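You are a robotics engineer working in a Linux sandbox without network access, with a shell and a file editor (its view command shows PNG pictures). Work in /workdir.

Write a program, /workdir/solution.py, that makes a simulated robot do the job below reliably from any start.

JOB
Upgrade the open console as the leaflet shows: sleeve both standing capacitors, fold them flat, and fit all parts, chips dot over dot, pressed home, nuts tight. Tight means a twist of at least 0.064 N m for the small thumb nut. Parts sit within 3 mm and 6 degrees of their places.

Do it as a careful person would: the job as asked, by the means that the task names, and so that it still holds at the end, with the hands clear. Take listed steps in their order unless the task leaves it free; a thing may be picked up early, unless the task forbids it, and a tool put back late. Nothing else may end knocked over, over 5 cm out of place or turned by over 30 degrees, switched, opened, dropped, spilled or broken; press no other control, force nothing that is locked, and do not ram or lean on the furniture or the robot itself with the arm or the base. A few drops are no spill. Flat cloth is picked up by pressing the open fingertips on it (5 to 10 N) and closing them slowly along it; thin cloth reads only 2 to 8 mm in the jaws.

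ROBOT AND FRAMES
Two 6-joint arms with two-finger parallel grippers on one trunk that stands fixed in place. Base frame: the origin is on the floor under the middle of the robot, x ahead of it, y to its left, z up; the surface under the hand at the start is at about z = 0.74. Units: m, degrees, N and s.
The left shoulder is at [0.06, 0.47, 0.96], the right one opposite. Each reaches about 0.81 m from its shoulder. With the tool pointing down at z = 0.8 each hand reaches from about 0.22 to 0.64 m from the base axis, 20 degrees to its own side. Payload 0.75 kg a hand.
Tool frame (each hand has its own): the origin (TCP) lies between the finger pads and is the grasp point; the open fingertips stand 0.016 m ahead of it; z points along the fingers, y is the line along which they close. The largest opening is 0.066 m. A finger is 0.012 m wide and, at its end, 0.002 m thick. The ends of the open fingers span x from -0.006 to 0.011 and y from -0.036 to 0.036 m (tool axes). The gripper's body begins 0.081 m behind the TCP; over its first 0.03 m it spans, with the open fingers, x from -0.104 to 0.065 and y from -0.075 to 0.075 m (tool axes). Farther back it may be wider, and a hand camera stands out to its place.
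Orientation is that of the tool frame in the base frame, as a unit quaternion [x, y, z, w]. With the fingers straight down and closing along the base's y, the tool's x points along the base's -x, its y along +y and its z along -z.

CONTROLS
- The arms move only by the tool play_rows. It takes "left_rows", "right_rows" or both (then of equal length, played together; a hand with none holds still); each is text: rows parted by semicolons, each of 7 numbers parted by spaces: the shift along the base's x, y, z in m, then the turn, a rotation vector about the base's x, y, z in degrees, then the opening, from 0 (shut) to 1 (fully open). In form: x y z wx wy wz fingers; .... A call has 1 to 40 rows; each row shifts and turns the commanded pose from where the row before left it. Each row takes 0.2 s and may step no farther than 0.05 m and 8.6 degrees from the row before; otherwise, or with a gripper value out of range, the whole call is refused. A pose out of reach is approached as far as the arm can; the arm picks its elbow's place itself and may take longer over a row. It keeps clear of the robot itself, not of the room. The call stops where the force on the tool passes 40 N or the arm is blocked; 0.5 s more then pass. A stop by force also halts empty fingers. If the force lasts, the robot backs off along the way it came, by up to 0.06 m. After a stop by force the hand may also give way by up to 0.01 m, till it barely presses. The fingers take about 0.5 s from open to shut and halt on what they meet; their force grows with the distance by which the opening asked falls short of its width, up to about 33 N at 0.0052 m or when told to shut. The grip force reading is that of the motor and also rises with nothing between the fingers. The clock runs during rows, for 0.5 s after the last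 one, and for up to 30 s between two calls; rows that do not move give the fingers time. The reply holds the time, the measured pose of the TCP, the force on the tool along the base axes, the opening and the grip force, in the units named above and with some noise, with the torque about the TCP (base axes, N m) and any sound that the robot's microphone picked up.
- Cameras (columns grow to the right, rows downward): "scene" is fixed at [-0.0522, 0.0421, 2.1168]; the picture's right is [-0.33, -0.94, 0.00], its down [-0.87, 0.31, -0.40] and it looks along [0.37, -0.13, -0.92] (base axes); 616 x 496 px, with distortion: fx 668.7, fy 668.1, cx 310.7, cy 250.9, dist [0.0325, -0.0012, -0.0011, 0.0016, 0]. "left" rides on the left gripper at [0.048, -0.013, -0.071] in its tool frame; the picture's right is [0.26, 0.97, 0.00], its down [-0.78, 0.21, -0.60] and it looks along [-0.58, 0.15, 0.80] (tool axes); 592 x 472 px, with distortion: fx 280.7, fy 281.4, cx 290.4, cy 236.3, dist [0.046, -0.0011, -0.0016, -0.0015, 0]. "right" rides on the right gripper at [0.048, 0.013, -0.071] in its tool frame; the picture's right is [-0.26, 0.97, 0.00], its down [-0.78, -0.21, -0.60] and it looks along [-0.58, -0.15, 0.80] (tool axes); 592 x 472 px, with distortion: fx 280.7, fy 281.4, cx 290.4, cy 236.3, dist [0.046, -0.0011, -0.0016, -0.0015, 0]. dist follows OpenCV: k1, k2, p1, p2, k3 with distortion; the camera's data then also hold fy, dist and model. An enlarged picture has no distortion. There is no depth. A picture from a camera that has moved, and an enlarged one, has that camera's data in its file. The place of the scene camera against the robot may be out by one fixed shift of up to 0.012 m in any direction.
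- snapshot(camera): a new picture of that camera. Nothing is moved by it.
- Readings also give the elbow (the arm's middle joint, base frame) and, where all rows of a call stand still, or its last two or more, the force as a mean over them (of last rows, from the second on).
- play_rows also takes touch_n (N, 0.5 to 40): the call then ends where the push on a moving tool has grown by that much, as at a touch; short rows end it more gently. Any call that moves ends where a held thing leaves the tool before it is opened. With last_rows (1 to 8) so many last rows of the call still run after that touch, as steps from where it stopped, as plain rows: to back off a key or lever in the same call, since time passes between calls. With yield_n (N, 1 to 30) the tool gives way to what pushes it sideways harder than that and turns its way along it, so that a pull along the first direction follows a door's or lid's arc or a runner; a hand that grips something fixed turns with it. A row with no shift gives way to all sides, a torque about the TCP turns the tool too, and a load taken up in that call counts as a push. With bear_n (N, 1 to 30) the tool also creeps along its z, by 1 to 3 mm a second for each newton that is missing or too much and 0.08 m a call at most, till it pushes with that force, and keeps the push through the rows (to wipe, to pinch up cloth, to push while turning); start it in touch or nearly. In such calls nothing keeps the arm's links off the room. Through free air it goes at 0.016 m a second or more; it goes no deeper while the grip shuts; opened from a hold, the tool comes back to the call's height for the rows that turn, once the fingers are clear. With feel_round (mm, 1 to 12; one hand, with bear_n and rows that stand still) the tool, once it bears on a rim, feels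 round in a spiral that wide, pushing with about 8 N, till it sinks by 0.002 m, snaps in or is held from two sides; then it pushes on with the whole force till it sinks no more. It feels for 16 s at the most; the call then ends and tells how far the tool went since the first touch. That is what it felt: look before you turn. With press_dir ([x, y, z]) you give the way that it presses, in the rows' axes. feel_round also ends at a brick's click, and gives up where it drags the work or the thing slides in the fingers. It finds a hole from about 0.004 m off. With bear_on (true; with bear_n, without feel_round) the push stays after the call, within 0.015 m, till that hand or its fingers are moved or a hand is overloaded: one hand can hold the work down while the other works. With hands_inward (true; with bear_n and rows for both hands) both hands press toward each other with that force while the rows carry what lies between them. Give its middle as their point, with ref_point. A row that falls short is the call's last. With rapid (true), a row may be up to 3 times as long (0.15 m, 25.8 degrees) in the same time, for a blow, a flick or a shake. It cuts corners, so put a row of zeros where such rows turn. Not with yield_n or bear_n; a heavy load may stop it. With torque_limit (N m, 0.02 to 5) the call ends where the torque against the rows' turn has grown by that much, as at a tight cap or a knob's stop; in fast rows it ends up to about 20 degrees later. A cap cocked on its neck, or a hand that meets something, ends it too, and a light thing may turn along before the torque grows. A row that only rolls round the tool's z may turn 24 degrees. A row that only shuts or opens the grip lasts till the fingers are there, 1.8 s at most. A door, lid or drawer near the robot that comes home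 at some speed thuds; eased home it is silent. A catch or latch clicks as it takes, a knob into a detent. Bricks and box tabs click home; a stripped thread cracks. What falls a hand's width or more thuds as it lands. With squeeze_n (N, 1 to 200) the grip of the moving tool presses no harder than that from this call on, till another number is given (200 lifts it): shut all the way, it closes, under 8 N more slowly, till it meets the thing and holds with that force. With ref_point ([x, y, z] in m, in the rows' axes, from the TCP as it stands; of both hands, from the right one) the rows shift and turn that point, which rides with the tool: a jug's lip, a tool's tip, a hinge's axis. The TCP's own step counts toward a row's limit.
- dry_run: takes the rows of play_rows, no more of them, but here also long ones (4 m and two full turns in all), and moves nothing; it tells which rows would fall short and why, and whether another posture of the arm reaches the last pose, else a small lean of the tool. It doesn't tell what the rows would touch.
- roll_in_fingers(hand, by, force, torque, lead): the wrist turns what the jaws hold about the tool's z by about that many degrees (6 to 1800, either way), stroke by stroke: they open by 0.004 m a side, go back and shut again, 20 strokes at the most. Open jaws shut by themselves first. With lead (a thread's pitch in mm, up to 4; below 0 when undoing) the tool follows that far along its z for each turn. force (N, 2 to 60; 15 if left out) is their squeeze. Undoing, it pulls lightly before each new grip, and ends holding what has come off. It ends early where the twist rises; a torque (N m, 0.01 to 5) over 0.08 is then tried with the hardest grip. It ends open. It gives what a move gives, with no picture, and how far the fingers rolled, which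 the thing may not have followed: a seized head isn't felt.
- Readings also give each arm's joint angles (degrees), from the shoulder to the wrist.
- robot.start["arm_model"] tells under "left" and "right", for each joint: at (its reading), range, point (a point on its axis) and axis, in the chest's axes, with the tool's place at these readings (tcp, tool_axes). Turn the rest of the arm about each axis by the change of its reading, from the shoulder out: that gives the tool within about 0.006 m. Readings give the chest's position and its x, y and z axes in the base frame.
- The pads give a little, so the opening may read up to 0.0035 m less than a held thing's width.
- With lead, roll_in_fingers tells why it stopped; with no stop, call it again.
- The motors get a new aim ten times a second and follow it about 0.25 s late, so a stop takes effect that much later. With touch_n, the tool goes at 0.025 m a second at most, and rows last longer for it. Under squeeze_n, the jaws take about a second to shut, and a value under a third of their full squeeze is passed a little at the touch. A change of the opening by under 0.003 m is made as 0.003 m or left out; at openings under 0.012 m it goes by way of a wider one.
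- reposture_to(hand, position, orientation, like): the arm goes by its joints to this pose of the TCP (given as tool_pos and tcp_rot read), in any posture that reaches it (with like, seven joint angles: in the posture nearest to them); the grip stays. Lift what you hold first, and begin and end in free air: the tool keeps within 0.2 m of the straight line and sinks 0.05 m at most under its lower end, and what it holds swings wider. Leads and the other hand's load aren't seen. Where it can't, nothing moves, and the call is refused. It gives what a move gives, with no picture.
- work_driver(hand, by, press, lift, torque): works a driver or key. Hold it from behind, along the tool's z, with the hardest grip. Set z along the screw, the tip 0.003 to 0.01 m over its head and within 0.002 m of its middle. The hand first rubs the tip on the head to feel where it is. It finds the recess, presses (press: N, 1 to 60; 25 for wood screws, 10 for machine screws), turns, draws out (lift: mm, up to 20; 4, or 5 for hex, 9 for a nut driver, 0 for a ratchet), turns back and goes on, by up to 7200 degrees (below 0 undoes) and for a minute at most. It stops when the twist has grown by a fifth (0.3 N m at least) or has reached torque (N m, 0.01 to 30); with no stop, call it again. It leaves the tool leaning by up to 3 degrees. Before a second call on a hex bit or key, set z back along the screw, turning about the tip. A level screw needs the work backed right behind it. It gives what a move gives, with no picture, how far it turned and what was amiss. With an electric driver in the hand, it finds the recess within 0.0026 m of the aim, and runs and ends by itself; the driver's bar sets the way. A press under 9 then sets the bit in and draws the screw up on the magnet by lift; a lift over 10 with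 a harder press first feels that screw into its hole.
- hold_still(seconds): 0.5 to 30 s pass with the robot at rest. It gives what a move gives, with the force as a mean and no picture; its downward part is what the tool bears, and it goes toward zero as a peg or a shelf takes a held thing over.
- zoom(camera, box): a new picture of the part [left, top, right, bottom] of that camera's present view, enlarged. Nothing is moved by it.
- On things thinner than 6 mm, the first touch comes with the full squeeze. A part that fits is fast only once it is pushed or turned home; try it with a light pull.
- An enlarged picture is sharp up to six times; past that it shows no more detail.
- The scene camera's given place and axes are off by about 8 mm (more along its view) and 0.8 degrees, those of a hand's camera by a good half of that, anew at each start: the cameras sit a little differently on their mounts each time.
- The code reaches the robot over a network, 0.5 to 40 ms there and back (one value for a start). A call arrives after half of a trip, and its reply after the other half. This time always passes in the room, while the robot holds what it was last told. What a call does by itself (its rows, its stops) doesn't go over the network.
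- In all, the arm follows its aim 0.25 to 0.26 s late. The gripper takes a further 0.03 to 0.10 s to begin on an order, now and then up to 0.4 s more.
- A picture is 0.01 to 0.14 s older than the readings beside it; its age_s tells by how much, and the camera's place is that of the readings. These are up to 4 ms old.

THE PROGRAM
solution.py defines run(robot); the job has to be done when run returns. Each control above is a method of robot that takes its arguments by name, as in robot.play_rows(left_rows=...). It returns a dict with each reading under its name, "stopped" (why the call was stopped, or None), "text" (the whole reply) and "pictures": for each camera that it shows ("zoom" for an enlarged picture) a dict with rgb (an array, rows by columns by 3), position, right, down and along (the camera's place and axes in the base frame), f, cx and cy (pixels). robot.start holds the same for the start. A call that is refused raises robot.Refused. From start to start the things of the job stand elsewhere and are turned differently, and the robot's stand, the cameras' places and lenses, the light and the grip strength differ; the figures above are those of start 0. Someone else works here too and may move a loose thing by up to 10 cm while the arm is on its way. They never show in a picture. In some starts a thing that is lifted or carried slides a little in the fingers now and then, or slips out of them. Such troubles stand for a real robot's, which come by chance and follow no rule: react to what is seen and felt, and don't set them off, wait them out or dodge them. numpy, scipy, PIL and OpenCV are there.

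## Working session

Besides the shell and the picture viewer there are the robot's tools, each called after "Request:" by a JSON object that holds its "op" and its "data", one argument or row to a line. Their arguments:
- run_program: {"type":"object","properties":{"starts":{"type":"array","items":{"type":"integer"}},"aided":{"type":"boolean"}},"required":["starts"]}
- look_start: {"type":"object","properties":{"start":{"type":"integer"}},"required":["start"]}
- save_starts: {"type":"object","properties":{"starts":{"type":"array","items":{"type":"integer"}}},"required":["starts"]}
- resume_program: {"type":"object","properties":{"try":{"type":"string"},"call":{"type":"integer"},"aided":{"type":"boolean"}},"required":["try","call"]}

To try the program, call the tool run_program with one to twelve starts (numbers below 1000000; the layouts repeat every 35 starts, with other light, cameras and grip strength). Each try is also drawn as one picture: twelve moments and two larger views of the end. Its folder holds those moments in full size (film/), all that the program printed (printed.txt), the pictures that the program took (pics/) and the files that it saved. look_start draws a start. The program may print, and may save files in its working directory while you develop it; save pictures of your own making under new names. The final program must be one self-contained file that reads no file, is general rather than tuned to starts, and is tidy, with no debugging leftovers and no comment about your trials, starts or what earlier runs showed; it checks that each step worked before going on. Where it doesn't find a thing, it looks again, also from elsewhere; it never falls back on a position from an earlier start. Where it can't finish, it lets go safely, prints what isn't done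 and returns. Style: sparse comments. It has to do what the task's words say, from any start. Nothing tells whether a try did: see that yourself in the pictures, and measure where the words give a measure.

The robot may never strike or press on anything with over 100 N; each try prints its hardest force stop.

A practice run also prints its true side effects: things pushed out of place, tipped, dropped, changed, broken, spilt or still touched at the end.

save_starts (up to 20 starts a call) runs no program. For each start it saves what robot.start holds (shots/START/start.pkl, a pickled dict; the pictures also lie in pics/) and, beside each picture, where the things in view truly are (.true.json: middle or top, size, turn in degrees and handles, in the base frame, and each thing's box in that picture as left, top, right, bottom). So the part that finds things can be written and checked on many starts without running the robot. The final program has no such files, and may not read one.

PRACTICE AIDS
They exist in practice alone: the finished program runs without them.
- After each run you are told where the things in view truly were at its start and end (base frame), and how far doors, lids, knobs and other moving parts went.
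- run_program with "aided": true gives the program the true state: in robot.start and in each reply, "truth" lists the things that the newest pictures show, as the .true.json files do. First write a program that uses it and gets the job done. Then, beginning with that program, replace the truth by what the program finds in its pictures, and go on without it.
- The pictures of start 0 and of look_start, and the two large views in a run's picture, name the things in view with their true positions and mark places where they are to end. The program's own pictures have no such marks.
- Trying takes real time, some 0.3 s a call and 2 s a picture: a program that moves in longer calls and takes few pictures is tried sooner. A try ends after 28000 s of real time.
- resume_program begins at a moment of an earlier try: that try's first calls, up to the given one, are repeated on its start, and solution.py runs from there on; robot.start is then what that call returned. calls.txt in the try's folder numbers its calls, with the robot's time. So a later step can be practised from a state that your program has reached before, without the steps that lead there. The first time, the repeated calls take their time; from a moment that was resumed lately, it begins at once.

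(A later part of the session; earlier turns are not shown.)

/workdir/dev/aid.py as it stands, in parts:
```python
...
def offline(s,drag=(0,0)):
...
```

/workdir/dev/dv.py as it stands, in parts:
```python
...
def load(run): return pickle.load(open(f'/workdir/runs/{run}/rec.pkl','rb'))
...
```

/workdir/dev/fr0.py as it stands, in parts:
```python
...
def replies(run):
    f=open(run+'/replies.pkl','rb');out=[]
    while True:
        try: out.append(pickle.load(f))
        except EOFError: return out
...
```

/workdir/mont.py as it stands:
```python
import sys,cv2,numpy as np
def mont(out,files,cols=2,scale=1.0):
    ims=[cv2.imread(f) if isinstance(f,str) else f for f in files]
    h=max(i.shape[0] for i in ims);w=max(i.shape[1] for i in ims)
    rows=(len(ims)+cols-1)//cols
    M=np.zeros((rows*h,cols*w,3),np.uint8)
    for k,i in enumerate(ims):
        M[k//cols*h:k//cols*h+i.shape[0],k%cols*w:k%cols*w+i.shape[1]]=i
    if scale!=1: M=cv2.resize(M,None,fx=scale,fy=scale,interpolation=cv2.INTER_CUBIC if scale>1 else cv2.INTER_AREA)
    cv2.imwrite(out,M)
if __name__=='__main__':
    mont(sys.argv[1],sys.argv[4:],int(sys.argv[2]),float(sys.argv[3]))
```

Request:
{"op": "run_program", "data": {
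  "starts": [78,83,113,223,146,142,148,188]
}}

```text
start 78: the program ran to its end; ended at 195 s after 119 calls; force stops 0; side effects: none; picture: runs/010_start78/film.png
truly, at the start (base frame, m): open console middle [0.425, -0.05, 0.766], turned -90.0 degrees; shrink sleeve middle [0.354, 0.143, 0.749], turned -7.0 degrees; shrink sleeve middle [0.422, 0.255, 0.749], turned 1.0 degrees; nylon spacer middle [0.545, -0.146, 0.751], turned 59.0 degrees; nylon spacer middle [0.265, -0.294, 0.751], turned 86.0 degrees; heat sink middle [0.488, 0.142, 0.757], turned 88.0 degrees; cartridge guide middle [0.505, -0.26, 0.758], turned -90.0 degrees; static memory chip middle [0.411, 0.144, 0.749], turned -153.0 degrees; static memory chip middle [0.286, 0.351, 0.744], turned -129.0 degrees; boot chip middle [0.354, 0.285, 0.749], turned 85.0 degrees; upgrade card middle [0.37, -0.285, 0.761], turned -90.0 degrees; small thumb nut middle [0.304, -0.311, 0.751], turned 105.0 degrees; small thumb nut middle [0.378, -0.395, 0.751], turned 145.0 degrees; graphics chip middle [0.44, -0.255, 0.757], turned -90.0 degrees; modulator lid middle [0.47, 0.245, 0.757], turned -90.0 degrees; jack block middle [0.507, -0.371, 0.754], turned -38.0 degrees
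truly, at the end (base frame, m): open console middle [0.425, -0.05, 0.766], turned -90.0 degrees; shrink sleeve middle [0.354, 0.143, 0.749], turned -7.0 degrees; shrink sleeve middle [0.422, 0.255, 0.749], turned 0.0 degrees; nylon spacer middle [0.545, -0.146, 0.751], turned 59.0 degrees; nylon spacer middle [0.265, -0.294, 0.751], turned 86.0 degrees; heat sink middle [0.488, 0.142, 0.757], turned 88.0 degrees; cartridge guide middle [0.505, -0.26, 0.758], turned -90.0 degrees; static memory chip middle [0.486, 0.186, 0.749], turned -173.0 degrees; static memory chip middle [0.286, 0.351, 0.744], turned -129.0 degrees; boot chip middle [0.369, -0.078, 0.77], turned -90.0 degrees; upgrade card middle [0.37, -0.285, 0.761], turned -90.0 degrees; small thumb nut middle [0.304, -0.311, 0.751], turned 105.0 degrees; small thumb nut middle [0.378, -0.395, 0.751], turned 145.0 degrees; graphics chip middle [0.44, -0.255, 0.757], turned -90.0 degrees; modulator lid middle [0.47, 0.245, 0.757], turned -90.0 degrees; jack block middle [0.507, -0.371, 0.754], turned -38.0 degrees

start 83: the program ran to its end; ended at 188 s after 115 calls; force stops 0; side effects: none; picture: runs/010_start83/film.png
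truly, at the start (base frame, m): open console middle [0.475, -0.05, 0.766], turned -90.0 degrees; shrink sleeve middle [0.291, 0.144, 0.744], turned 56.0 degrees; shrink sleeve middle [0.29, 0.242, 0.744], turned 21.0 degrees; nylon spacer middle [0.345, -0.003, 0.751], turned -64.0 degrees; nylon spacer middle [0.347, -0.324, 0.751], turned 38.0 degrees; heat sink middle [0.281, 0.103, 0.752], turned 7.0 degrees; cartridge guide middle [0.561, -0.313, 0.758], turned -69.0 degrees; static memory chip middle [0.503, 0.15, 0.749], turned -34.0 degrees; static memory chip middle [0.343, 0.207, 0.749], turned 47.0 degrees; boot chip middle [0.459, 0.342, 0.744], turned -131.0 degrees; upgrade card middle [0.42, -0.285, 0.761], turned -90.0 degrees; small thumb nut middle [0.515, -0.323, 0.751], turned 38.0 degrees; small thumb nut middle [0.356, -0.469, 0.747], turned -88.0 degrees; graphics chip middle [0.333, -0.258, 0.75], turned -137.0 degrees; modulator lid middle [0.52, 0.245, 0.757], turned -90.0 degrees; jack block middle [0.442, -0.406, 0.764], turned 156.0 degrees
truly, at the end (base frame, m): open console middle [0.475, -0.05, 0.766], turned -90.0 degrees; shrink sleeve middle [0.291, 0.144, 0.744], turned 56.0 degrees; shrink sleeve middle [0.29, 0.242, 0.744], turned 21.0 degrees; nylon spacer middle [0.345, -0.003, 0.751], turned -65.0 degrees; nylon spacer middle [0.347, -0.324, 0.751], turned 38.0 degrees; heat sink middle [0.281, 0.103, 0.752], turned 7.0 degrees; cartridge guide middle [0.561, -0.313, 0.758], turned -69.0 degrees; static memory chip middle [0.419, -0.02, 0.77], turned -90.0 degrees; static memory chip middle [0.373, 0.208, 0.749], turned 50.0 degrees; boot chip middle [0.459, 0.342, 0.744], turned -131.0 degrees; upgrade card middle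 [0.42, -0.285, 0.761], turned -90.0 degrees; small thumb nut middle [0.515, -0.323, 0.751], turned 38.0 degrees; small thumb nut middle [0.356, -0.469, 0.747], turned -88.0 degrees; graphics chip middle [0.333, -0.258, 0.75], turned -137.0 degrees; modulator lid middle [0.52, 0.245, 0.757], turned -90.0 degrees; jack block middle [0.442, -0.406, 0.764], turned 156.0 degrees

start 113: the program ran to its end; ended at 349 s after 245 calls; force stops 0; side effects: none; picture: runs/010_start113/film.png
truly, at the start (base frame, m): open console middle [0.425, -0.05, 0.766], turned -90.0 degrees; shrink sleeve middle [0.354, 0.143, 0.749], turned -7.0 degrees; shrink sleeve middle [0.422, 0.255, 0.749], turned 1.0 degrees; nylon spacer middle [0.545, -0.146, 0.751], turned 59.0 degrees; nylon spacer middle [0.265, -0.294, 0.751], turned 86.0 degrees; heat sink middle [0.488, 0.142, 0.757], turned 88.0 degrees; cartridge guide middle [0.505, -0.26, 0.758], turned -90.0 degrees; static memory chip middle [0.411, 0.144, 0.749], turned -153.0 degrees; static memory chip middle [0.286, 0.351, 0.744], turned -129.0 degrees; boot chip middle [0.354, 0.285, 0.749], turned 85.0 degrees; upgrade card middle [0.37, -0.285, 0.761], turned -90.0 degrees; small thumb nut middle [0.304, -0.311, 0.751], turned 105.0 degrees; small thumb nut middle [0.378, -0.395, 0.751], turned 145.0 degrees; graphics chip middle [0.44, -0.255, 0.757], turned -90.0 degrees; modulator lid middle [0.47, 0.245, 0.757], turned -90.0 degrees; jack block middle [0.507, -0.371, 0.754], turned -38.0 degrees
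truly, at the end (base frame, m): open console middle [0.424, -0.049, 0.766], turned -89.0 degrees; shrink sleeve middle [0.354, 0.143, 0.749], turned -3.0 degrees; shrink sleeve middle [0.422, 0.255, 0.749], turned 5.0 degrees; heat sink middle [0.488, 0.142, 0.757], turned 88.0 degrees; cartridge guide middle [0.505, -0.26, 0.758], turned -90.0 degrees; static memory chip middle [0.411, 0.144, 0.749], turned -154.0 degrees; static memory chip middle [0.286, 0.351, 0.744], turned -129.0 degrees; boot chip middle [0.354, 0.285, 0.749], turned 85.0 degrees; upgrade card middle [0.42, -0.074, 0.774], turned -89.0 degrees; small thumb nut middle [0.42, -0.029, 0.788], turned 84.0 degrees; small thumb nut middle [0.378, -0.395, 0.751], turned 145.0 degrees; graphics chip middle [0.44, -0.255, 0.757], turned -90.0 degrees; modulator lid middle [0.47, 0.245, 0.757], turned -90.0 degrees; jack block middle [0.507, -0.371, 0.754], turned -38.0 degrees; standing blue capacitor middle [0.425, 0.035, 0.785], turned to 0.0 degrees (shut 0.0, open 90.0)
truly, parts that move: standing blue capacitor turns from 0 (shut) to 90 (open) degrees: 0 at the start, 0 to 0 on the way, 0 at the end

start 223: the program ran to its end; ended at 428 s after 288 calls; force stops 0; side effects: none; picture: runs/010_start223/film.png
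truly, at the start (base frame, m): open console middle [0.475, -0.05, 0.766], turned -90.0 degrees; shrink sleeve middle [0.291, 0.144, 0.744], turned 56.0 degrees; shrink sleeve middle [0.29, 0.242, 0.744], turned 21.0 degrees; nylon spacer middle [0.345, -0.003, 0.751], turned -64.0 degrees; nylon spacer middle [0.347, -0.324, 0.751], turned 38.0 degrees; heat sink middle [0.281, 0.103, 0.752], turned 7.0 degrees; cartridge guide middle [0.561, -0.313, 0.758], turned -69.0 degrees; static memory chip middle [0.503, 0.15, 0.749], turned -34.0 degrees; static memory chip middle [0.343, 0.207, 0.749], turned 47.0 degrees; boot chip middle [0.459, 0.342, 0.744], turned -131.0 degrees; upgrade card middle [0.42, -0.285, 0.761], turned -90.0 degrees; small thumb nut middle [0.515, -0.323, 0.751], turned 38.0 degrees; small thumb nut middle [0.356, -0.469, 0.747], turned -88.0 degrees; graphics chip middle [0.333, -0.258, 0.75], turned -137.0 degrees; modulator lid middle [0.52, 0.245, 0.757], turned -90.0 degrees; jack block middle [0.442, -0.406, 0.764], turned 156.0 degrees
truly, at the end (base frame, m): open console middle [0.475, -0.049, 0.766], turned -90.0 degrees; shrink sleeve middle [0.291, 0.144, 0.744], turned 56.0 degrees; shrink sleeve middle [0.29, 0.242, 0.744], turned 21.0 degrees; nylon spacer middle [0.47, -0.029, 0.771], turned -149.0 degrees; nylon spacer middle [0.471, -0.119, 0.771], turned 27.0 degrees; heat sink middle [0.281, 0.103, 0.752], turned 7.0 degrees; cartridge guide middle [0.561, -0.313, 0.758], turned -69.0 degrees; static memory chip middle [0.503, 0.15, 0.749], turned -34.0 degrees; static memory chip middle [0.343, 0.207, 0.749], turned 47.0 degrees; boot chip middle [0.459, 0.342, 0.744], turned -131.0 degrees; upgrade card middle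 [0.471, -0.074, 0.774], turned -90.0 degrees; small thumb nut middle [0.47, -0.029, 0.785], turned 135.0 degrees; small thumb nut middle [0.356, -0.469, 0.747], turned -88.0 degrees; graphics chip middle [0.333, -0.258, 0.75], turned -137.0 degrees; modulator lid middle [0.52, 0.245, 0.757], turned -90.0 degrees; jack block middle [0.442, -0.406, 0.764], turned 156.0 degrees

start 146: the program ran to its end; ended at 169 s after 90 calls; force stops 0; side effects: none; picture: runs/010_start146/film.png
truly, at the start (base frame, m): open console middle [0.475, -0.1, 0.766], turned -90.0 degrees; shrink sleeve middle [0.299, 0.106, 0.744], turned -75.0 degrees; shrink sleeve middle [0.54, 0.138, 0.749], turned 5.0 degrees; nylon spacer middle [0.418, -0.256, 0.751], turned 176.0 degrees; nylon spacer middle [0.525, -0.364, 0.751], turned -162.0 degrees; heat sink middle [0.576, 0.092, 0.757], turned 158.0 degrees; cartridge guide middle [0.555, -0.31, 0.758], turned -90.0 degrees; static memory chip middle [0.463, 0.095, 0.749], turned -26.0 degrees; static memory chip middle [0.448, 0.152, 0.749], turned 52.0 degrees; boot chip middle [0.328, 0.186, 0.75], turned -163.0 degrees; upgrade card middle [0.42, -0.335, 0.761], turned -90.0 degrees; small thumb nut middle [0.47, -0.368, 0.751], turned -155.0 degrees; small thumb nut middle [0.389, -0.509, 0.747], turned 31.0 degrees; graphics chip middle [0.277, -0.32, 0.744], turned -85.0 degrees; modulator lid middle [0.52, 0.195, 0.757], turned -90.0 degrees; jack block middle [0.453, -0.512, 0.753], turned -150.0 degrees
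truly, at the end (base frame, m): open console middle [0.475, -0.1, 0.766], turned -90.0 degrees; shrink sleeve middle [0.299, 0.106, 0.744], turned -75.0 degrees; shrink sleeve middle [0.54, 0.138, 0.749], turned 5.0 degrees; nylon spacer middle [0.418, -0.256, 0.751], turned 176.0 degrees; heat sink middle [0.576, 0.092, 0.757], turned 158.0 degrees; cartridge guide middle [0.555, -0.31, 0.758], turned -90.0 degrees; static memory chip middle [0.463, 0.095, 0.749], turned -26.0 degrees; static memory chip middle [0.448, 0.152, 0.749], turned 52.0 degrees; boot chip middle [0.328, 0.186, 0.75], turned -163.0 degrees; upgrade card middle [0.42, -0.335, 0.761], turned -90.0 degrees; small thumb nut middle [0.389, -0.509, 0.747], turned 31.0 degrees; graphics chip middle [0.277, -0.32, 0.744], turned -85.0 degrees; modulator lid middle [0.52, 0.195, 0.757], turned -90.0 degrees; jack block middle [0.453, -0.512, 0.753], turned -150.0 degrees

start 142: the program ran to its end; ended at 273 s after 177 calls; force stops 0; side effects: none; picture: runs/010_start142/film.png
truly, at the start (base frame, m): open console middle [0.525, -0.05, 0.766], turned -90.0 degrees; shrink sleeve middle [0.319, 0.096, 0.744], turned 84.0 degrees; shrink sleeve middle [0.462, 0.35, 0.744], turned 124.0 degrees; nylon spacer middle [0.337, 0.061, 0.746], turned -63.0 degrees; nylon spacer middle [0.531, -0.32, 0.751], turned -38.0 degrees; heat sink middle [0.506, 0.16, 0.757], turned -158.0 degrees; cartridge guide middle [0.605, -0.26, 0.758], turned -90.0 degrees; static memory chip middle [0.332, 0.144, 0.744], turned -116.0 degrees; static memory chip middle [0.631, 0.174, 0.749], turned 178.0 degrees; boot chip middle [0.482, 0.269, 0.749], turned 124.0 degrees; upgrade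 card middle [0.476, -0.266, 0.761], turned -117.0 degrees; small thumb nut middle [0.366, -0.326, 0.751], turned 18.0 degrees; small thumb nut middle [0.397, -0.435, 0.747], turned -168.0 degrees; graphics chip middle [0.33, -0.242, 0.744], turned 102.0 degrees; modulator lid middle [0.57, 0.245, 0.757], turned -90.0 degrees; jack block middle [0.599, -0.464, 0.753], turned -33.0 degrees
truly, at the end (base frame, m): open console middle [0.525, -0.05, 0.766], turned -90.0 degrees; shrink sleeve middle [0.51, 0.034, 0.772], turned -90.0 degrees; shrink sleeve middle [0.508, 0.002, 0.772], turned -90.0 degrees; nylon spacer middle [0.337, 0.061, 0.746], turned -63.0 degrees; nylon spacer middle [0.531, -0.32, 0.751], turned -38.0 degrees; heat sink middle [0.506, 0.16, 0.757], turned -158.0 degrees; cartridge guide middle [0.605, -0.26, 0.758], turned -90.0 degrees; static memory chip middle [0.332, 0.144, 0.744], turned -116.0 degrees; static memory chip middle [0.631, 0.174, 0.749], turned 178.0 degrees; boot chip middle [0.482, 0.269, 0.749], turned 124.0 degrees; upgrade card middle [0.476, -0.266, 0.761], turned -117.0 degrees; small thumb nut middle [0.367, -0.326, 0.751], turned 18.0 degrees; small thumb nut middle [0.397, -0.435, 0.747], turned -168.0 degrees; graphics chip middle [0.33, -0.242, 0.744], turned 102.0 degrees; modulator lid middle [0.57, 0.245, 0.757], turned -90.0 degrees; jack block middle [0.599, -0.464, 0.753], turned -33.0 degrees

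start 148: the program ran to its end; ended at 310 s after 202 calls; force stops 0; side effects: none; picture: runs/010_start148/film.png
truly, at the start (base frame, m): open console middle [0.425, -0.05, 0.766], turned -90.0 degrees; shrink sleeve middle [0.354, 0.143, 0.749], turned -7.0 degrees; shrink sleeve middle [0.422, 0.255, 0.749], turned 1.0 degrees; nylon spacer middle [0.545, -0.146, 0.751], turned 59.0 degrees; heat sink middle [0.488, 0.142, 0.757], turned 88.0 degrees; cartridge guide middle [0.505, -0.26, 0.758], turned -90.0 degrees; static memory chip middle [0.411, 0.144, 0.749], turned -153.0 degrees; static memory chip middle [0.286, 0.351, 0.744], turned -129.0 degrees; boot chip middle [0.354, 0.285, 0.749], turned 85.0 degrees; upgrade card middle [0.37, -0.285, 0.761], turned -90.0 degrees; small thumb nut middle [0.304, -0.311, 0.751], turned 105.0 degrees; small thumb nut middle [0.378, -0.395, 0.751], turned 145.0 degrees; graphics chip middle [0.44, -0.255, 0.757], turned -90.0 degrees; modulator lid middle [0.47, 0.245, 0.757], turned -90.0 degrees; jack block middle [0.507, -0.371, 0.754], turned -38.0 degrees; standing blue capacitor middle [0.427, 0.034, 0.785], turned to 0.0 degrees (shut 0.0, open 90.0)
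truly, at the end (base frame, m): open console middle [0.425, -0.05, 0.766], turned -90.0 degrees; shrink sleeve middle [0.411, 0.034, 0.772], turned -90.0 degrees; shrink sleeve middle [0.411, 0.002, 0.772], turned -90.0 degrees; nylon spacer middle [0.265, -0.294, 0.751], turned 86.0 degrees; heat sink middle [0.488, 0.142, 0.757], turned 88.0 degrees; cartridge guide middle [0.505, -0.26, 0.758], turned -90.0 degrees; static memory chip middle [0.411, 0.144, 0.749], turned -154.0 degrees; static memory chip middle [0.286, 0.351, 0.744], turned -129.0 degrees; boot chip middle [0.354, 0.285, 0.749], turned 85.0 degrees; upgrade card middle [0.37, -0.285, 0.761], turned -90.0 degrees; small thumb nut middle [0.304, -0.311, 0.751], turned 105.0 degrees; small thumb nut middle [0.378, -0.395, 0.751], turned 145.0 degrees; graphics chip middle [0.44, -0.255, 0.757], turned -90.0 degrees; modulator lid middle [0.47, 0.245, 0.757], turned -90.0 degrees; jack block middle [0.507, -0.371, 0.754], turned -38.0 degrees; standing blue capacitor middle [0.414, 0.034, 0.773], turned to 90.0 degrees (shut 0.0, open 90.0)
truly, parts that move: standing blue capacitor turns from 0 (shut) to 90 (open) degrees: 0 at the start, -8 to 90 on the way, 90 at the end; standing brown capacitor turns from 0 (shut) to 90 (open) degrees: 0 at the start, -4 to 90 on the way, 90 at the end

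start 188: the program ran to its end; ended at 362 s after 243 calls; force stops 1, the hardest at 40 N; side effects: none; picture: runs/010_start188/film.png
truly, at the start (base frame, m): open console middle [0.475, -0.05, 0.766], turned -90.0 degrees; shrink sleeve middle [0.291, 0.144, 0.744], turned 56.0 degrees; shrink sleeve middle [0.29, 0.242, 0.744], turned 21.0 degrees; nylon spacer middle [0.345, -0.003, 0.751], turned -64.0 degrees; nylon spacer middle [0.347, -0.324, 0.751], turned 38.0 degrees; heat sink middle [0.281, 0.103, 0.752], turned 7.0 degrees; cartridge guide middle [0.561, -0.313, 0.758], turned -69.0 degrees; static memory chip middle [0.503, 0.15, 0.749], turned -34.0 degrees; static memory chip middle [0.343, 0.207, 0.749], turned 47.0 degrees; boot chip middle [0.459, 0.342, 0.744], turned -131.0 degrees; upgrade card middle [0.42, -0.285, 0.761], turned -90.0 degrees; small thumb nut middle [0.515, -0.323, 0.751], turned 38.0 degrees; small thumb nut middle [0.356, -0.469, 0.747], turned -88.0 degrees; graphics chip middle [0.333, -0.258, 0.75], turned -137.0 degrees; modulator lid middle [0.52, 0.245, 0.757], turned -90.0 degrees; jack block middle [0.442, -0.406, 0.764], turned 156.0 degrees
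truly, at the end (base frame, m): open console middle [0.475, -0.05, 0.766], turned -90.0 degrees; shrink sleeve middle [0.291, 0.144, 0.744], turned 56.0 degrees; shrink sleeve middle [0.29, 0.242, 0.744], turned 21.0 degrees; nylon spacer middle [0.345, -0.003, 0.751], turned -65.0 degrees; nylon spacer middle [0.347, -0.324, 0.751], turned 38.0 degrees; heat sink middle [0.495, -0.136, 0.777], turned -145.0 degrees; cartridge guide middle [0.579, -0.053, 0.756], turned 90.0 degrees; static memory chip middle [0.419, -0.02, 0.77], turned -90.0 degrees; static memory chip middle [0.343, 0.207, 0.749], turned 47.0 degrees; boot chip middle [0.459, 0.342, 0.744], turned -131.0 degrees; upgrade card middle [0.42, -0.285, 0.761], turned -90.0 degrees; small thumb nut middle [0.356, -0.469, 0.747], turned -88.0 degrees; graphics chip middle [0.333, -0.258, 0.75], turned -137.0 degrees; modulator lid middle [0.52, 0.245, 0.757], turned -90.0 degrees; jack block middle [0.443, -0.406, 0.764], turned 156.0 degrees
```

```bash
cd /workdir; for s in 78 83 188 146; do echo "== $s"; grep -E 'plan|] left |press|touch|RESULT|TROUBLE|stop|wiggle|Error|tight' runs/010_start$s/log.txt | cut -c1-150; done; echo; for s in 142 148; do echo "== $s"; grep -E 'plan|] left |gripped|folded|RESULT|TROUBLE|stop|wiggle|Error|tight' runs/010_start$s/log.txt | cut -c1-130; done
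```

```text
== 78
[54 101s] plan boot chip left final 1.11 0.23 0.2 0.68 tip [-0.12  0.    5.68] z [ 0.26  0.   -0.97] y [-0. -1. -0.]
[83 140s] wiggle 1 -1.5 2.42
[84 141s] left boot chip 2.14
[91 148s] RESULT boot chip 0.7 [ 2.07 -0.04  0.8 ] [-0.22 -0.48  1.4 ]
[99 162s] touch right lean 0.0 [ 0.01 -0.26  1.57] [-7.1 -7.7  8.5] [51.41 41.38 79.7  -0.07 58.78 50.62]
[101 165s] press 16 [ 0.26 -0.44 -0.44] [ 4.7  5.6 18.3] ['snap']
[106 169s] RESULT boot chip 0.68 [ 0.16  0.58 -0.2 ] [ 1.65 -0.62  0.29]
[106 169s] plan memory chip left final 0.57 0.15 0.2 0.22 tip [-0.05  0.    5.62] z [ 0.13  0.   -0.99] y [0. 1. 0.]
[110 181s] TROUBLE the memory chip is not where it was
[112 183s] plan memory chip left final 0.49 0.13 0.14 0.22 tip [0.  0.  4.8] z [ 0.  0. -1.] y [0. 1. 0.]
[115 186s] TROUBLE the memory chip is not where it was
== 83
[56 109s] plan memory chip left final 0.81 0.21 0.2 0.4 tip [-0.12  0.    5.68] z [ 0.26  0.   -0.97] y [0. 1. 0.]
[84 140s] left memory chip 1.16
[91 146s] RESULT memory chip 0.82 [ 0.88  0.06 -0.03] [-0.04 -0.48  0.07]
[99 160s] touch right lean 8.0 [-0.41 -0.23  0.69] [-1.5 -1.4  6.9] [51.71 53.66 55.51 -3.29 66.47 53.49]
[101 164s] press bear 12 [-5.    2.83 -0.69] [ 2.2  2.6 16. ] ['heard: snap']
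[107 169s] RESULT memory chip 0.73 [-0.28 -0.1   0.55] [1.13 0.84 0.8 ]
[107 169s] plan memory chip left final 0.58 0.13 0.14 0.3 tip [0.  0.  4.8] z [ 0.  0. -1.] y [-0. -1. -0.]
[111 180s] TROUBLE the memory chip is not where it was
== 188
[59 114s] plan heat sink right final 1.55 0.45 0.03 1.07 tip [ 0.   -2.22 16.34] z [ 0.    0.5  -0.87] y [1. 0. 0.]
[90 158s] wiggle 1 9.5 15.41
[91 162s] wiggle 2 9.5 15.31
[93 166s] wiggle 3 7.5 15.45
[94 167s] left heat sink 15.6
[101 174s] RESULT heat sink 0.25 [-1.42 -2.51  3.93] [-0.1   3.32 -0.76]
[108 181s] touch right lean 24.0 [-0.19 -0.36 -0.41] [-0.4  0.   4.1] [  45.45   60.48   41.95   -4.15   55.16 -132.01]
[110 185s] press bear 12 [-5.62  4.67  0.18] [-6.  -5.2 13.6] []
[111 188s] press bear 20 [-15.17   6.78  -1.83] [-8.  -4.6 22. ] []
[112 191s] press bear 25 [-15.94   7.55  -2.08] [-12.7 -11.1  30. ] []
[113 192s] stop stopped in row 3 (right hand): the force on the tool passed its limit at 40 N (the readings are from after the stop); the commanded po
[118 196s] RESULT heat sink 0.12 [ 3.25 -1.57  0.32] [-2.91 -1.6  -1.05]
[118 196s] plan cartridge guide right final 0.54 0.25 0.02 0.26 tip [ 1.56  0.   16.76] z [-0.38  0.   -0.92] y [0. 1. 0.]
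[144 234s] wiggle 1 17.5 19.31
[149 242s] wiggle 2 9.5 14.03
[153 248s] wiggle 3 3.5 7.22
[157 252s] left cartridge guide 4.65
[164 258s] RESULT cartridge guide 0.23 [-1.5  -2.7   1.14] [-1.74 -0.6   0.02]
[173 272s] touch right lean 16.0 [-1.82  1.37  4.77] [1.1 1.8 2.4] [39.89 56.28 46.93 -0.44 63.8  -4.02]
[175 275s] press 16 [ 5.06 -5.08 -3.73] [-1.5 -0.7  1.7] []
[176 277s] press 24 [  7.97  -8.48 -12.03] [-11.5  -9.7   6.3] []
[177 278s] press 30 [  8.01  -8.49 -12.23] [ 8.8  7.9 12.5] []
[178 280s] press 35 [  8.09  -8.52 -12.34] [ 8.5  7.4 15.8] []
[179 281s] press 39 [  8.27  -8.47 -12.45] [ 2.2  1.1 17.7] []
[180 282s] press 44 [  8.28  -8.65 -12.43] [22.2 18.7 23.8] []
[185 287s] RESULT cartridge guide 0.4 [ 0.37 -3.78  0.95] [ 0.8  -0.52 -0.33]
[185 287s] plan memory chip left final 0.82 0.21 0.2 0.41 tip [-0.12  0.    5.68] z [ 0.26  0.   -0.97] y [0. 1. 0.]
[215 323s] left memory chip 1.08
[222 330s] RESULT memory chip 0.76 [0.33 1.74 1.21] [ 0.45 -0.89  0.1 ]
[233 348s] touch right lean 8.0 [-0.16  2.26  3.35] [-1.6 -2.2  2.9] [51.49 56.9  48.53 -3.09 73.07 53.02]
[235 351s] press 16 [ 4.46 -1.61  1.37] [-11.5 -12.8   4.7] []
[236 352s] press 24 [ 4.5  -1.61 -0.38] [11.1 14.6 14.4] ['snap']
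[241 356s] RESULT memory chip 0.55 [-1.08 -0.82  1.8 ] [1.38 3.85 0.69]
== 146
[58 108s] TROUBLE no way to hold the sleeve
[63 120s] TROUBLE no way to hold the sleeve

== 142
[59 110s] plan sleeve left final 2.24 0.9 0.2 1.14 tip [-0.1   0.   13.07] z [ 0.79  0.   -0.61] y [0. 1. 0.]
[71 131s] gripped 7.6 8.5 21.4
[96 162s] wiggle 1 -1.5 2.15
[97 163s] left sleeve 2.1
[105 170s] RESULT sleeve 0.85 [0.02 1.02 2.13] [ 0.51 -0.06  0.  ]
[108 177s] plan sleeve left final 2.4 0.63 0.2 1.57 tip [-0.08  0.   12.95] z [-0.87  0.   -0.5 ] y [-0. -1. -0.]
[119 199s] gripped 7.6 8.5 22.6
[145 227s] left sleeve 1.95
[153 234s] RESULT sleeve 0.82 [0.23 0.8  2.47] [ 0.17 -0.19  0.  ]
[159 248s] folded [2.86 0.4  2.6 ] [ 7.  -5.2  1.2]
[160 249s] folded [ 1.65  0.04 -1.58] [-1.5  2.9  6.6]
[170 263s] folded [3.06 0.18 3.  ] [-3.6  5.4  3.3]
[171 264s] folded [ 1.77 -0.2  -1.18] [ 4.2 -1.6  6.9]
== 148
[16 23s] tight travel 40.0 [61.89 20.63]
[57 110s] plan sleeve left stage 3.79 0.16 0.14 0.16 tip [ 1.2  0.  13. ] z [1. 0. 0.] y [0. 1. 0.]
[68 134s] gripped 7.2 8.5 24.4
[82 149s] plan sleeve left final 2.06 1.05 0.19 0.82 tip [-0.3  0.  12.7] z [0.71 0.   0.71] y [0. 1. 0.]
[93 165s] gripped 7.6 8.5 25.4
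[118 197s] wiggle 1 -1.5 3.28
[119 198s] left sleeve 3.31
[127 205s] RESULT sleeve 0.94 [0.37 1.18 1.89] [-1.26 -0.15 -0.  ]
[130 210s] plan sleeve left final 2.16 0.83 0.2 1.14 tip [-0.1   0.   13.07] z [ 0.79  0.   -0.61] y [0. 1. 0.]
[141 227s] gripped 7.6 8.5 26.8
[161 253s] wiggle 1 18.5 20.9
[165 260s] wiggle 2 6.5 9.42
[170 265s] left sleeve 2.56
[178 272s] RESULT sleeve 0.78 [0.35 0.39 2.55] [ 0.43 -0.35 -0.  ]
[184 285s] folded [0.29 0.55 3.01] [-0.5  1.   3.1]
[185 286s] folded [-0.18  0.58 -1.15] [0.8 0.4 7.9]
[195 300s] folded [1.47 0.91 5.19] [ 3.9 -3.6  3.5]
[196 301s] folded [-0.06  0.7  -0.83] [-3.8  7.5  4.5]
```

```bash
cd /workdir; for s in 113 223; do echo "== $s"; sed -n '/plan thumb/,$p' runs/010_start$s/log.txt | grep -E 'plan|] left |bear|turn|back|nut|RESULT|TROUBLE|stop|wiggle|Error|tight|shut' | cut -c1-135 | head -48; done
```

```text
== 113
[174 249s] plan thumb nut right final 0.45 0.12 0.17 0.17 tip [-3.4  0.   5.5] z [ 0.  0. -1.] y [0. 1. 0.]
[177 256s] refit thumb nut 0.5 80.3 [ 1.02 -1.81  0.23 -0.23  0.27 -0.  ]
[180 259s] refit thumb nut 0.4 80.3 [-0.19  0.17  0.3   0.06  0.08 -0.  ]
[202 284s] left thumb nut 3.49
[204 286s] bear [ 0.43 -0.42  7.53] [ 50.38  54.42  52.07   0.43  72.65 -40.58] -0.01
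[205 288s] turn 0 54.68 [-0.25  0.21  7.38] tz -0.06 e5 0.49 13.0 []
[206 290s] turn 0 150.0 [-0.57  0.19  6.57] tz -0.05 e5 0.4 13.0 []
[210 298s] back [ 0.18 -0.25  6.37] tz -0.0
[212 299s] nut 0.66 [0.14 0.03 3.57]
[215 302s] shut [-0.45  1.38  5.17] 13.7 -0.02
[216 305s] turn 1 -49.99 [-1.09  1.92  5.43] tz -0.0 e5 -0.02 13.7 []
[217 307s] turn 1 50.0 [-1.14  2.35  5.71] tz -0.0 e5 -0.02 13.7 []
[218 309s] turn 1 150.0 [-0.91  2.01  5.92] tz -0.02 e5 0.02 13.4 []
[222 316s] back [ 1.38 -1.81  5.04] tz 0.02
[225 319s] shut [ 0.48 -2.22  4.91] 12.6 -0.01
[226 321s] stop stopped in row 7 (right hand): the held thing left the tool; the commanded pose is now the measured one -50.36 0.0 [-10
[231 327s] back [ 5.7  -1.52 20.59] tz -0.02
[233 328s] nut 0.61 [0.1  0.02 2.8 ]
[236 332s] shut [ 4.45 -2.52 17.49] 0.0 0.04
[243 341s] RESULT thumb nut 0.65 [-0.4   0.3   3.38] [1.21 1.23 0.  ]
== 223
[174 241s] plan thumb nut right final 0.63 0.16 0.17 0.3 tip [3.   0.   5.12] z [-0.13  0.   -0.99] y [-0. -1. -0.]
[177 247s] refit thumb nut 0.48 87.3 [-2.65  4.66  0.52 -0.22 -0.9   0.  ]
[180 250s] refit thumb nut 0.38 88.3 [ 0.63 -0.33  0.34 -0.02 -0.36  0.01]
[202 273s] left thumb nut 3.42
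[204 275s] bear [-1.99  0.48  9.2 ] [ 44.79  56.45  47.73   5.58  68.44 -16.28] 0.07
[205 280s] turn 0 [-0.85  0.39  2.75] tz 0.03 e5 -0.03 12.9 []
[209 287s] back [0.53 0.06 7.24] tz 0.06
[211 288s] nut 0.63 [-0.02  0.05  3.67]
[214 292s] shut [-0.22 -0.68  7.97] 14.3 0.01
[215 299s] turn 1 [-1.13 -0.4   9.91] tz -0.02 e5 0.93 12.9 []
[219 306s] back [-0.18  0.85  5.69] tz 0.07
[222 309s] shut [-0.74 -0.16  4.5 ] 14.3 0.03
[223 317s] turn 2 [-1.19 -0.21  1.84] tz -0.01 e5 0.7 12.9 []
[227 323s] back [0.75 1.69 7.52] tz 0.01
[229 324s] nut 0.62 [-0.06  0.08  2.59]
[232 328s] shut [-0.8   0.13  8.37] 14.0 0.0
[233 336s] turn 3 [-0.   -0.49 10.06] tz -0.02 e5 0.11 12.9 []
[237 342s] back [-0.54  0.69  4.92] tz -0.06
[240 346s] shut [-0.92  0.59  3.72] 13.6 -0.03
[241 351s] turn 4 [-0.67 -0.76  0.61] tz -0.0 e5 0.4 12.9 []
[245 358s] back [1.35 1.32 7.41] tz 0.03
[247 359s] nut 0.61 [-0.04  0.1   1.49]
[250 362s] shut [ 0.53 -0.88  6.39] 14.3 -0.04
[251 368s] turn 5 [-0.53 -0.02  7.92] tz -0.01 e5 0.61 12.9 []
[255 374s] back [-0.21  0.97  4.49] tz -0.01
[258 378s] shut [-0.14  0.02  4.33] 14.3 0.01
[259 383s] turn 6 [-0.84  0.    4.1 ] tz -0.04 e5 0.87 12.9 []
[263 390s] back [ 1.52 -0.07  6.78] tz 0.04
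[265 391s] nut 0.61 [-0.05  0.04 -0.03]
[268 394s] shut [ 0.52 -1.08  7.18] 14.0 0.0
[269 401s] stop stopped in row 19 (right hand): the held thing left the tool; the commanded pose is now the measured one 86.01 0.01 [-0
[274 408s] back [-0.63  2.14 11.44] tz 0.04
[276 409s] nut 0.64 [ 0.01 -0.   -0.16]
[279 413s] shut [-3.89  0.8  19.99] 0.0 0.01
[286 420s] RESULT thumb nut 0.6 [-0.2   0.94  2.18] [0.7 0.5 0. ]
```

```bash
cd /workdir; sed -n '/plan heat/,/RESULT heat/p' runs/010_start188/log.txt | cut -c1-120 | head -40; python3 mont.py tmp/m.png 4 0.7 $(ls runs/010_start188/dbg/* | sed -n '3,14p')
```

```text
[59 114s] plan heat sink right final 1.55 0.45 0.03 1.07 tip [ 0.   -2.22 16.34] z [ 0.    0.5  -0.87] y [1. 0. 0.]
[62 120s] refit heat sink 0.44 346.8 [ 7.23 -4.5  -0.15  0.31  0.22  0.17]
[65 123s] refit heat sink 0.46 352.3 [ 0.39 -0.47 -0.14 -0.22 -0.36  0.08]
[66 124s] descend 12.77 [0.39 2.39 0.74]
[67 125s] descend 3 [-0.05  0.05 -0.3 ]
[68 126s] descend 0 [-0.24 -0.29 -0.78]
[68 126s] at grasp 1.89 [-0.24 -0.29 -0.78]
[70 128s] gripped 25.7 26.0 12.8
[71 130s] lifted 25.7
[75 141s] held 0.7 294.85 [-0.58 -0.09  0.06  0.07 -0.14  0.28]
[77 142s] held 0.7 290.3 [-0.6  -0.16  0.23  0.22 -0.05  0.31]
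[77 142s] console 0.77 236.6 [ 0.41  0.57 -0.37 -0.03 -0.    0.18]
[80 145s] held 0.7 289.25 [-0.58 -0.18  0.19  0.25 -0.13  0.32]
[80 145s] console 0.76 238.41 [-0.11  0.07  0.05 -0.01  0.02 -0.05]
[82 147s] descend 2.5 [-0.58 -1.52 -4.53]
[83 148s] descend 2.5 [ 0.24 -1.12 -2.28]
[84 149s] descend 2.5 [ 1.11 -0.62 -0.33]
[85 150s] feel 17.5 [ 1.1  -0.53 18.77] 1.6
[86 151s] feel 15.5 [ 0.65 -0.33 17.91] 2.9
[87 152s] feel 13.5 [-0.16  0.67 16.7 ] 3.2
[88 153s] feel 11.5 [-0.18  1.02 14.77] 3.0
[89 154s] feel 9.5 [ 0.34  0.93 13.61] 4.6
[90 158s] wiggle 1 9.5 15.41
[91 162s] wiggle 2 9.5 15.31
[92 162s] feel 7.5 [-0.11  2.75 15.32] 5.1
[93 166s] wiggle 3 7.5 15.45
[94 167s] feel 5.5 [-0.85  3.61 15.6 ] 5.8
[94 167s] left heat sink 15.6
[101 174s] console 0.75 196.19 [ 0.06 -0.22  0.29 -0.15 -0.23  0.06]
[101 174s] RESULT heat sink 0.25 [-1.42 -2.51  3.93] [-0.1   3.32 -0.76]
```

View /workdir/tmp/m.png

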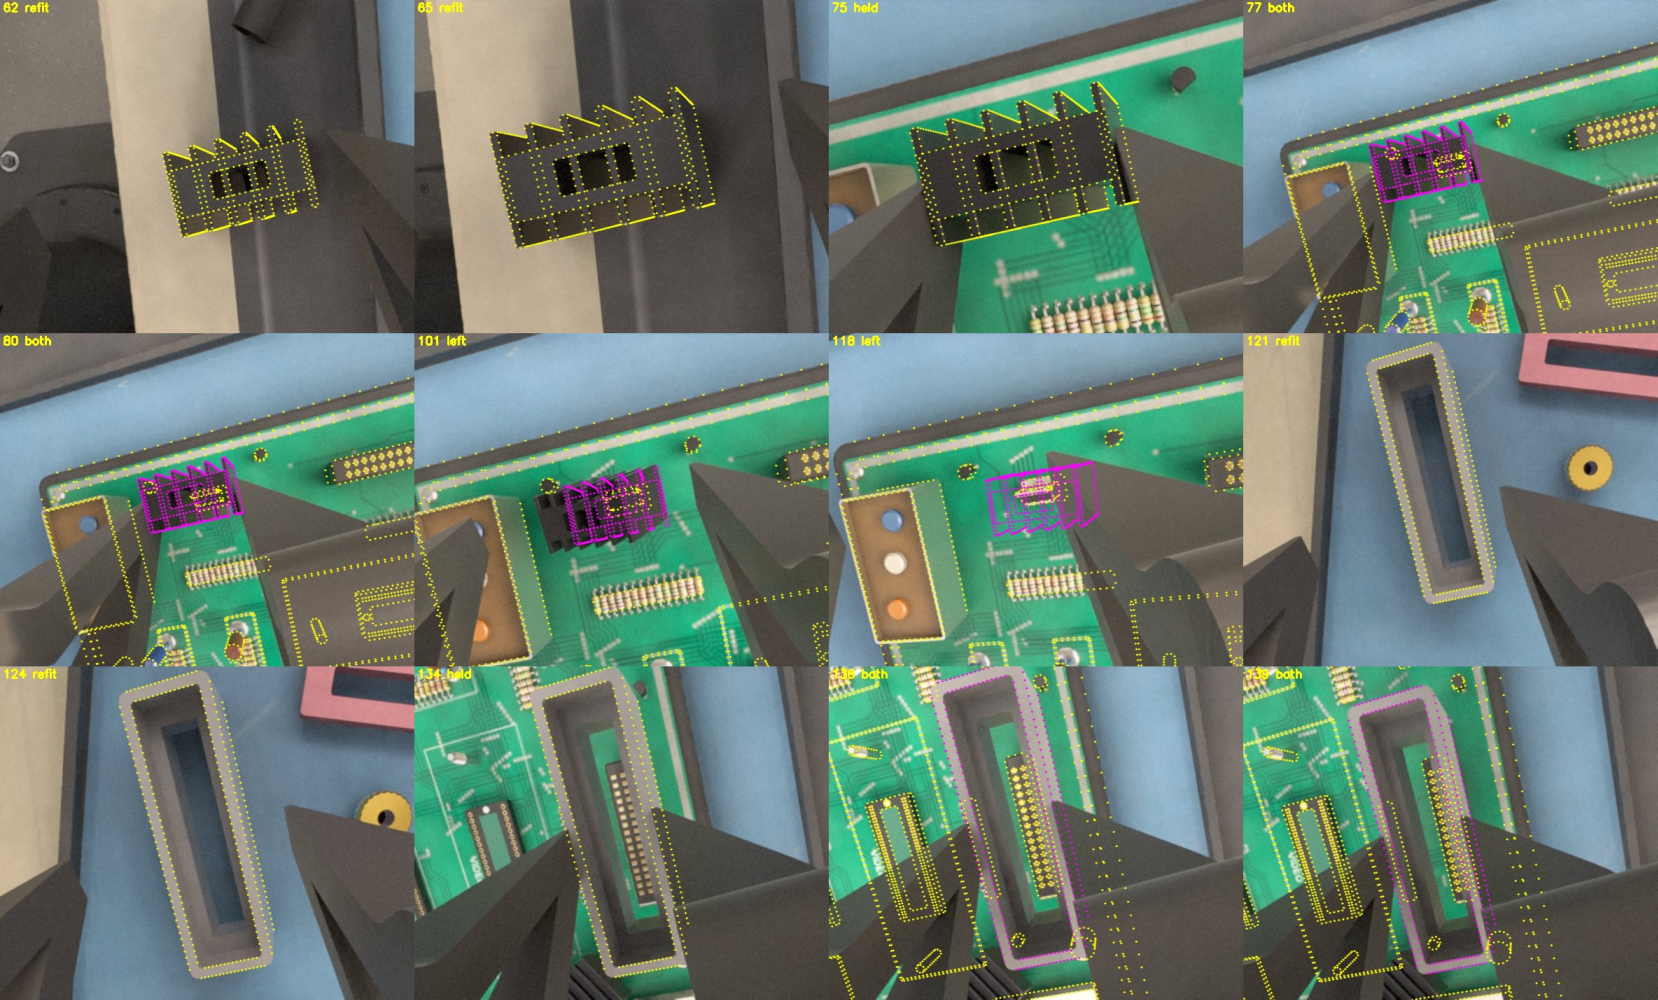

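```bash
cd /workdir; sed -n '/plan cart/,/RESULT cart/p' runs/010_start188/log.txt | cut -c1-100 | sed -n '11,40p'; grep -E 'orient|square|true' runs/010_start146/log.txt; python3 mont.py tmp/m.png 4 0.7 runs/010_start188/dbg/0164* runs/010_start146/dbg/*orient* runs/010_start148/dbg/*folded* runs/010_start142/dbg/*left* runs/010_start223/dbg/0276*
```

```text
[136 223s] held 0.79 174.95 [-0.61  0.11  1.13  0.08  0.17  0.42]
[136 223s] console 0.76 263.97 [-1.23 -0.37 -0.14 -0.33 -0.05 -0.07]
[139 226s] held 0.81 180.95 [-0.58  0.12  1.12  0.05 -0.    0.35]
[139 226s] console 0.75 291.57 [ 0.26  0.01  0.47 -0.11  0.17 -0.07]
[141 228s] descend 2.5 [ 0.33 -0.38  8.75]
[142 229s] descend 2.5 [ 0.31 -0.74  7.56]
[143 230s] descend 2.5 [ 0.97 -0.46  4.29]
[144 234s] wiggle 1 17.5 19.31
[145 235s] feel 15.5 [-0.05  1.4  19.35] 1.8
[146 236s] feel 13.5 [-0.27  1.07 16.47] 2.2
[147 237s] feel 11.5 [-0.15  1.15 16.19] 2.7
[148 238s] feel 9.5 [ 0.35  1.22 14.51] 3.0
[149 242s] wiggle 2 9.5 14.03
[150 242s] feel 7.5 [ 1.33  1.63 12.93] 2.8
[151 243s] feel 5.5 [ 1.09  1.91 11.99] 4.7
[152 244s] feel 3.5 [ 1.18  2.03 11.61] 6.2
[153 248s] wiggle 3 3.5 7.22
[154 249s] feel 1.5 [0.61 2.23 4.96] 1.9
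[155 250s] feel -0.5 [0.53 2.19 4.91] 3.8
[156 251s] feel -2.5 [0.59 2.2  4.73] 5.0
[157 252s] feel -3 [0.67 2.19 4.65] 6.5
[157 252s] left cartridge guide 4.65
[164 258s] console 0.75 274.88 [-0.26 -0.28  0.07 -0.62  0.16 -0.01]
[164 258s] RESULT cartridge guide 0.23 [-1.5  -2.7   1.14] [-1.74 -0.6   0.02]
[55 104s] square 940.53 [ 477.12 -101.78  745.      0.      0.     -1.57]
[55 104s] true console [ 475. -100.  745.]
[58 108s] orient 0.84 [300.17 103.55 744.3 ]
[63 120s] orient 0.84 [299.92 103.6  744.48]
```

View /workdir/tmp/m.png

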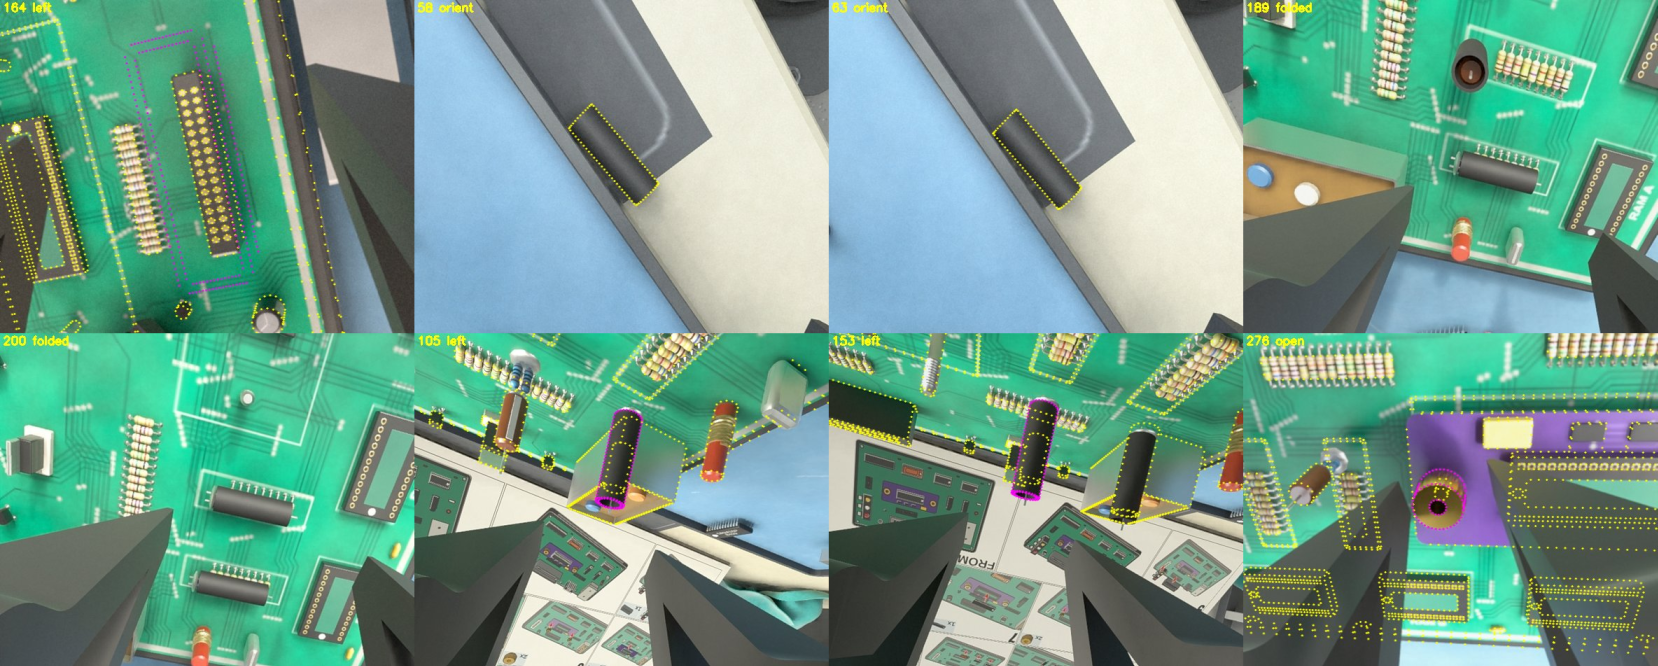

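```bash
cd /workdir; grep -hE "] press|RESULT" runs/010_start{113,223}/log.txt | cut -c1-120; cat > dev/t13.py <<'E'
from aid import *
import collections
R=collections.defaultdict(list)
for s in range(20):
    b=offline(s)
    for p in b.parts: R[p.kind.name].append(np.r_[p.middle-b.tray[:3,3],p.t['tilt']])
for k,v in R.items():
    v=np.array(v);print(k,len(v),v[:,:3].min(0).round(),v[:,:3].max(0).round(),sorted(set(v[:,3].astype(int).tolist())),sorted(set(v[:,2].round().astype(int).tolist())))
E
cd dev; python3 t13.py; cd ..; python3 - <<'E'
import pickle,sys,numpy as np
sys.path[:0]=['dev','src']
from scipy.spatial.transform import Rotation
f=open('runs/010_start223/replies.pkl','rb')
while True:
    try: n,name,kw,r=pickle.load(f)
    except EOFError: break
    if 246<n<272 and 'right_tcp_rot' in r:
        z=Rotation.from_quat(r['right_tcp_rot']).as_matrix()[:,2]
        print(n,name,'q5',r['right_joint angles'][6],'tz %.3f'%(z@r['right_ft_torque']),r['right_finger_gap'],r['right_gripper_force'])
E
```

```text
[94 158s] RESULT spacer 0.89 [-0.56  0.39  0.03] [ 0.14 -0.04 -0.  ]
[132 202s] RESULT spacer 0.84 [0.4  0.64 0.34] [-0.08  0.36 -0.  ]
[165 240s] press 8 [ 0.25 -0.    0.87] [-7.2 -7.  10.2] []
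[166 241s] press 14 [ 0.25 -0.01  0.79] [ 0.8  0.9 16. ] []
[167 242s] press 20 [-0.19  0.25 -0.17] [-0.2 -0.6 19.1] ['snap']
[174 249s] RESULT upgrade card 0.87 [-0.    0.04 -0.1 ] [0.06 0.2  0.02]
[243 341s] RESULT thumb nut 0.65 [-0.4   0.3   3.38] [1.21 1.23 0.  ]
[92 149s] RESULT spacer 0.74 [-0.01 -0.03  0.18] [0.32 0.62 0.  ]
[132 193s] RESULT spacer 0.75 [-0.56  0.11  0.7 ] [ 0.23 -0.12  0.  ]
[165 232s] press 8 [0.07 0.39 0.57] [ 8.7  8.1 14.8] []
[166 233s] press 14 [0.28 0.37 0.46] [-5.8 -4.4 16.3] []
[167 235s] press 20 [ 0.11  0.4  -0.46] [11.5  9.3 22.1] ['snap']
[174 241s] RESULT upgrade card 0.82 [ 0.03  0.03 -0.08] [-0.04  0.17  0.02]
[286 420s] RESULT thumb nut 0.6 [-0.2   0.94  2.18] [0.7 0.5 0. ]
sleeve 40 [-189. -114.   -1.] [167. 425.   4.] [90] [-1, 4]
spacer 38 [-176. -281.    1.] [140. 151.   6.] [0] [1, 6]
heat sink 20 [-187.    9.    7.] [129. 216.  12.] [0] [7, 12]
cartridge guide 20 [  66. -269.   13.] [ 106. -210.   13.] [0] [13]
memory chip 40 [-186.    5.   -1.] [177. 413.  12.] [0, 17, 20, 22, 23, 24, 90, 180] [-1, 3, 4, 7, 8, 9, 10, 12]
boot chip 18 [-167.  236.   -1.] [159. 418.  10.] [0, 4, 8, 11, 14, 17, 90, 180] [-1, 3, 4, 5, 6, 7, 8, 9, 10]
upgrade card 20 [-148. -279.    8.] [  16. -214.   16.] [0, 3, 9, 10, 12] [8, 9, 13, 14, 16]
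thumb nut 38 [-165. -429.    2.] [  71. -210.    6.] [0] [2, 6]
graphics chip 20 [-186. -220.   -1.] [  73. -114.   12.] [0, 3, 16, 18, 28, 180] [-1, 4, 5, 6, 9, 11, 12]
modulator lid 20 [ 65. 295.  12.] [ 65. 295.  12.] [0] [12]
jack block 20 [-138. -425.    4.] [ 128. -303.   19.] [0, 2, 10, 39, 90] [4, 8, 9, 11, 13, 14, 19]
248 play_rows q5 -149.6 tz 0.012 0.022 0.1
249 play_rows q5 -149.8 tz 0.003 0.0143 12.6
250 play_rows q5 -149.8 tz -0.020 0.0143 12.6
251 play_rows q5 149.4 tz -0.009 0.0129 13.4
252 play_rows q5 149.0 tz -0.038 0.0129 13.6
253 play_rows q5 149.0 tz 0.014 0.022 0.0
254 play_rows q5 149.7 tz 0.037 0.022 0.0
255 play_rows q5 -150.2 tz 0.004 0.022 0.0
256 play_rows q5 -150.2 tz 0.004 0.022 0.1
257 play_rows q5 -150.2 tz -0.021 0.0143 13.2
258 play_rows q5 -150.2 tz -0.009 0.0143 13.3
259 play_rows q5 149.1 tz -0.027 0.0129 12.7
260 play_rows q5 149.0 tz 0.064 0.0129 13.7
261 play_rows q5 148.7 tz -0.011 0.022 0.0
262 play_rows q5 149.5 tz -0.013 0.022 0.0
263 play_rows q5 -150.0 tz 0.030 0.022 0.0
264 hold_still q5 -150.0 tz 0.057 0.022 0.1
266 play_rows q5 -150.0 tz 0.015 0.022 0.2
267 play_rows q5 -150.1 tz 0.003 0.014 14.4
268 play_rows q5 -150.1 tz -0.001 0.014 14.5
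269 play_rows q5 86.0 tz 0.029 0.0 21.7
270 play_rows q5 85.8 tz -0.002 0.022 0.0
271 play_rows q5 85.8 tz -0.022 0.022 0.0
```

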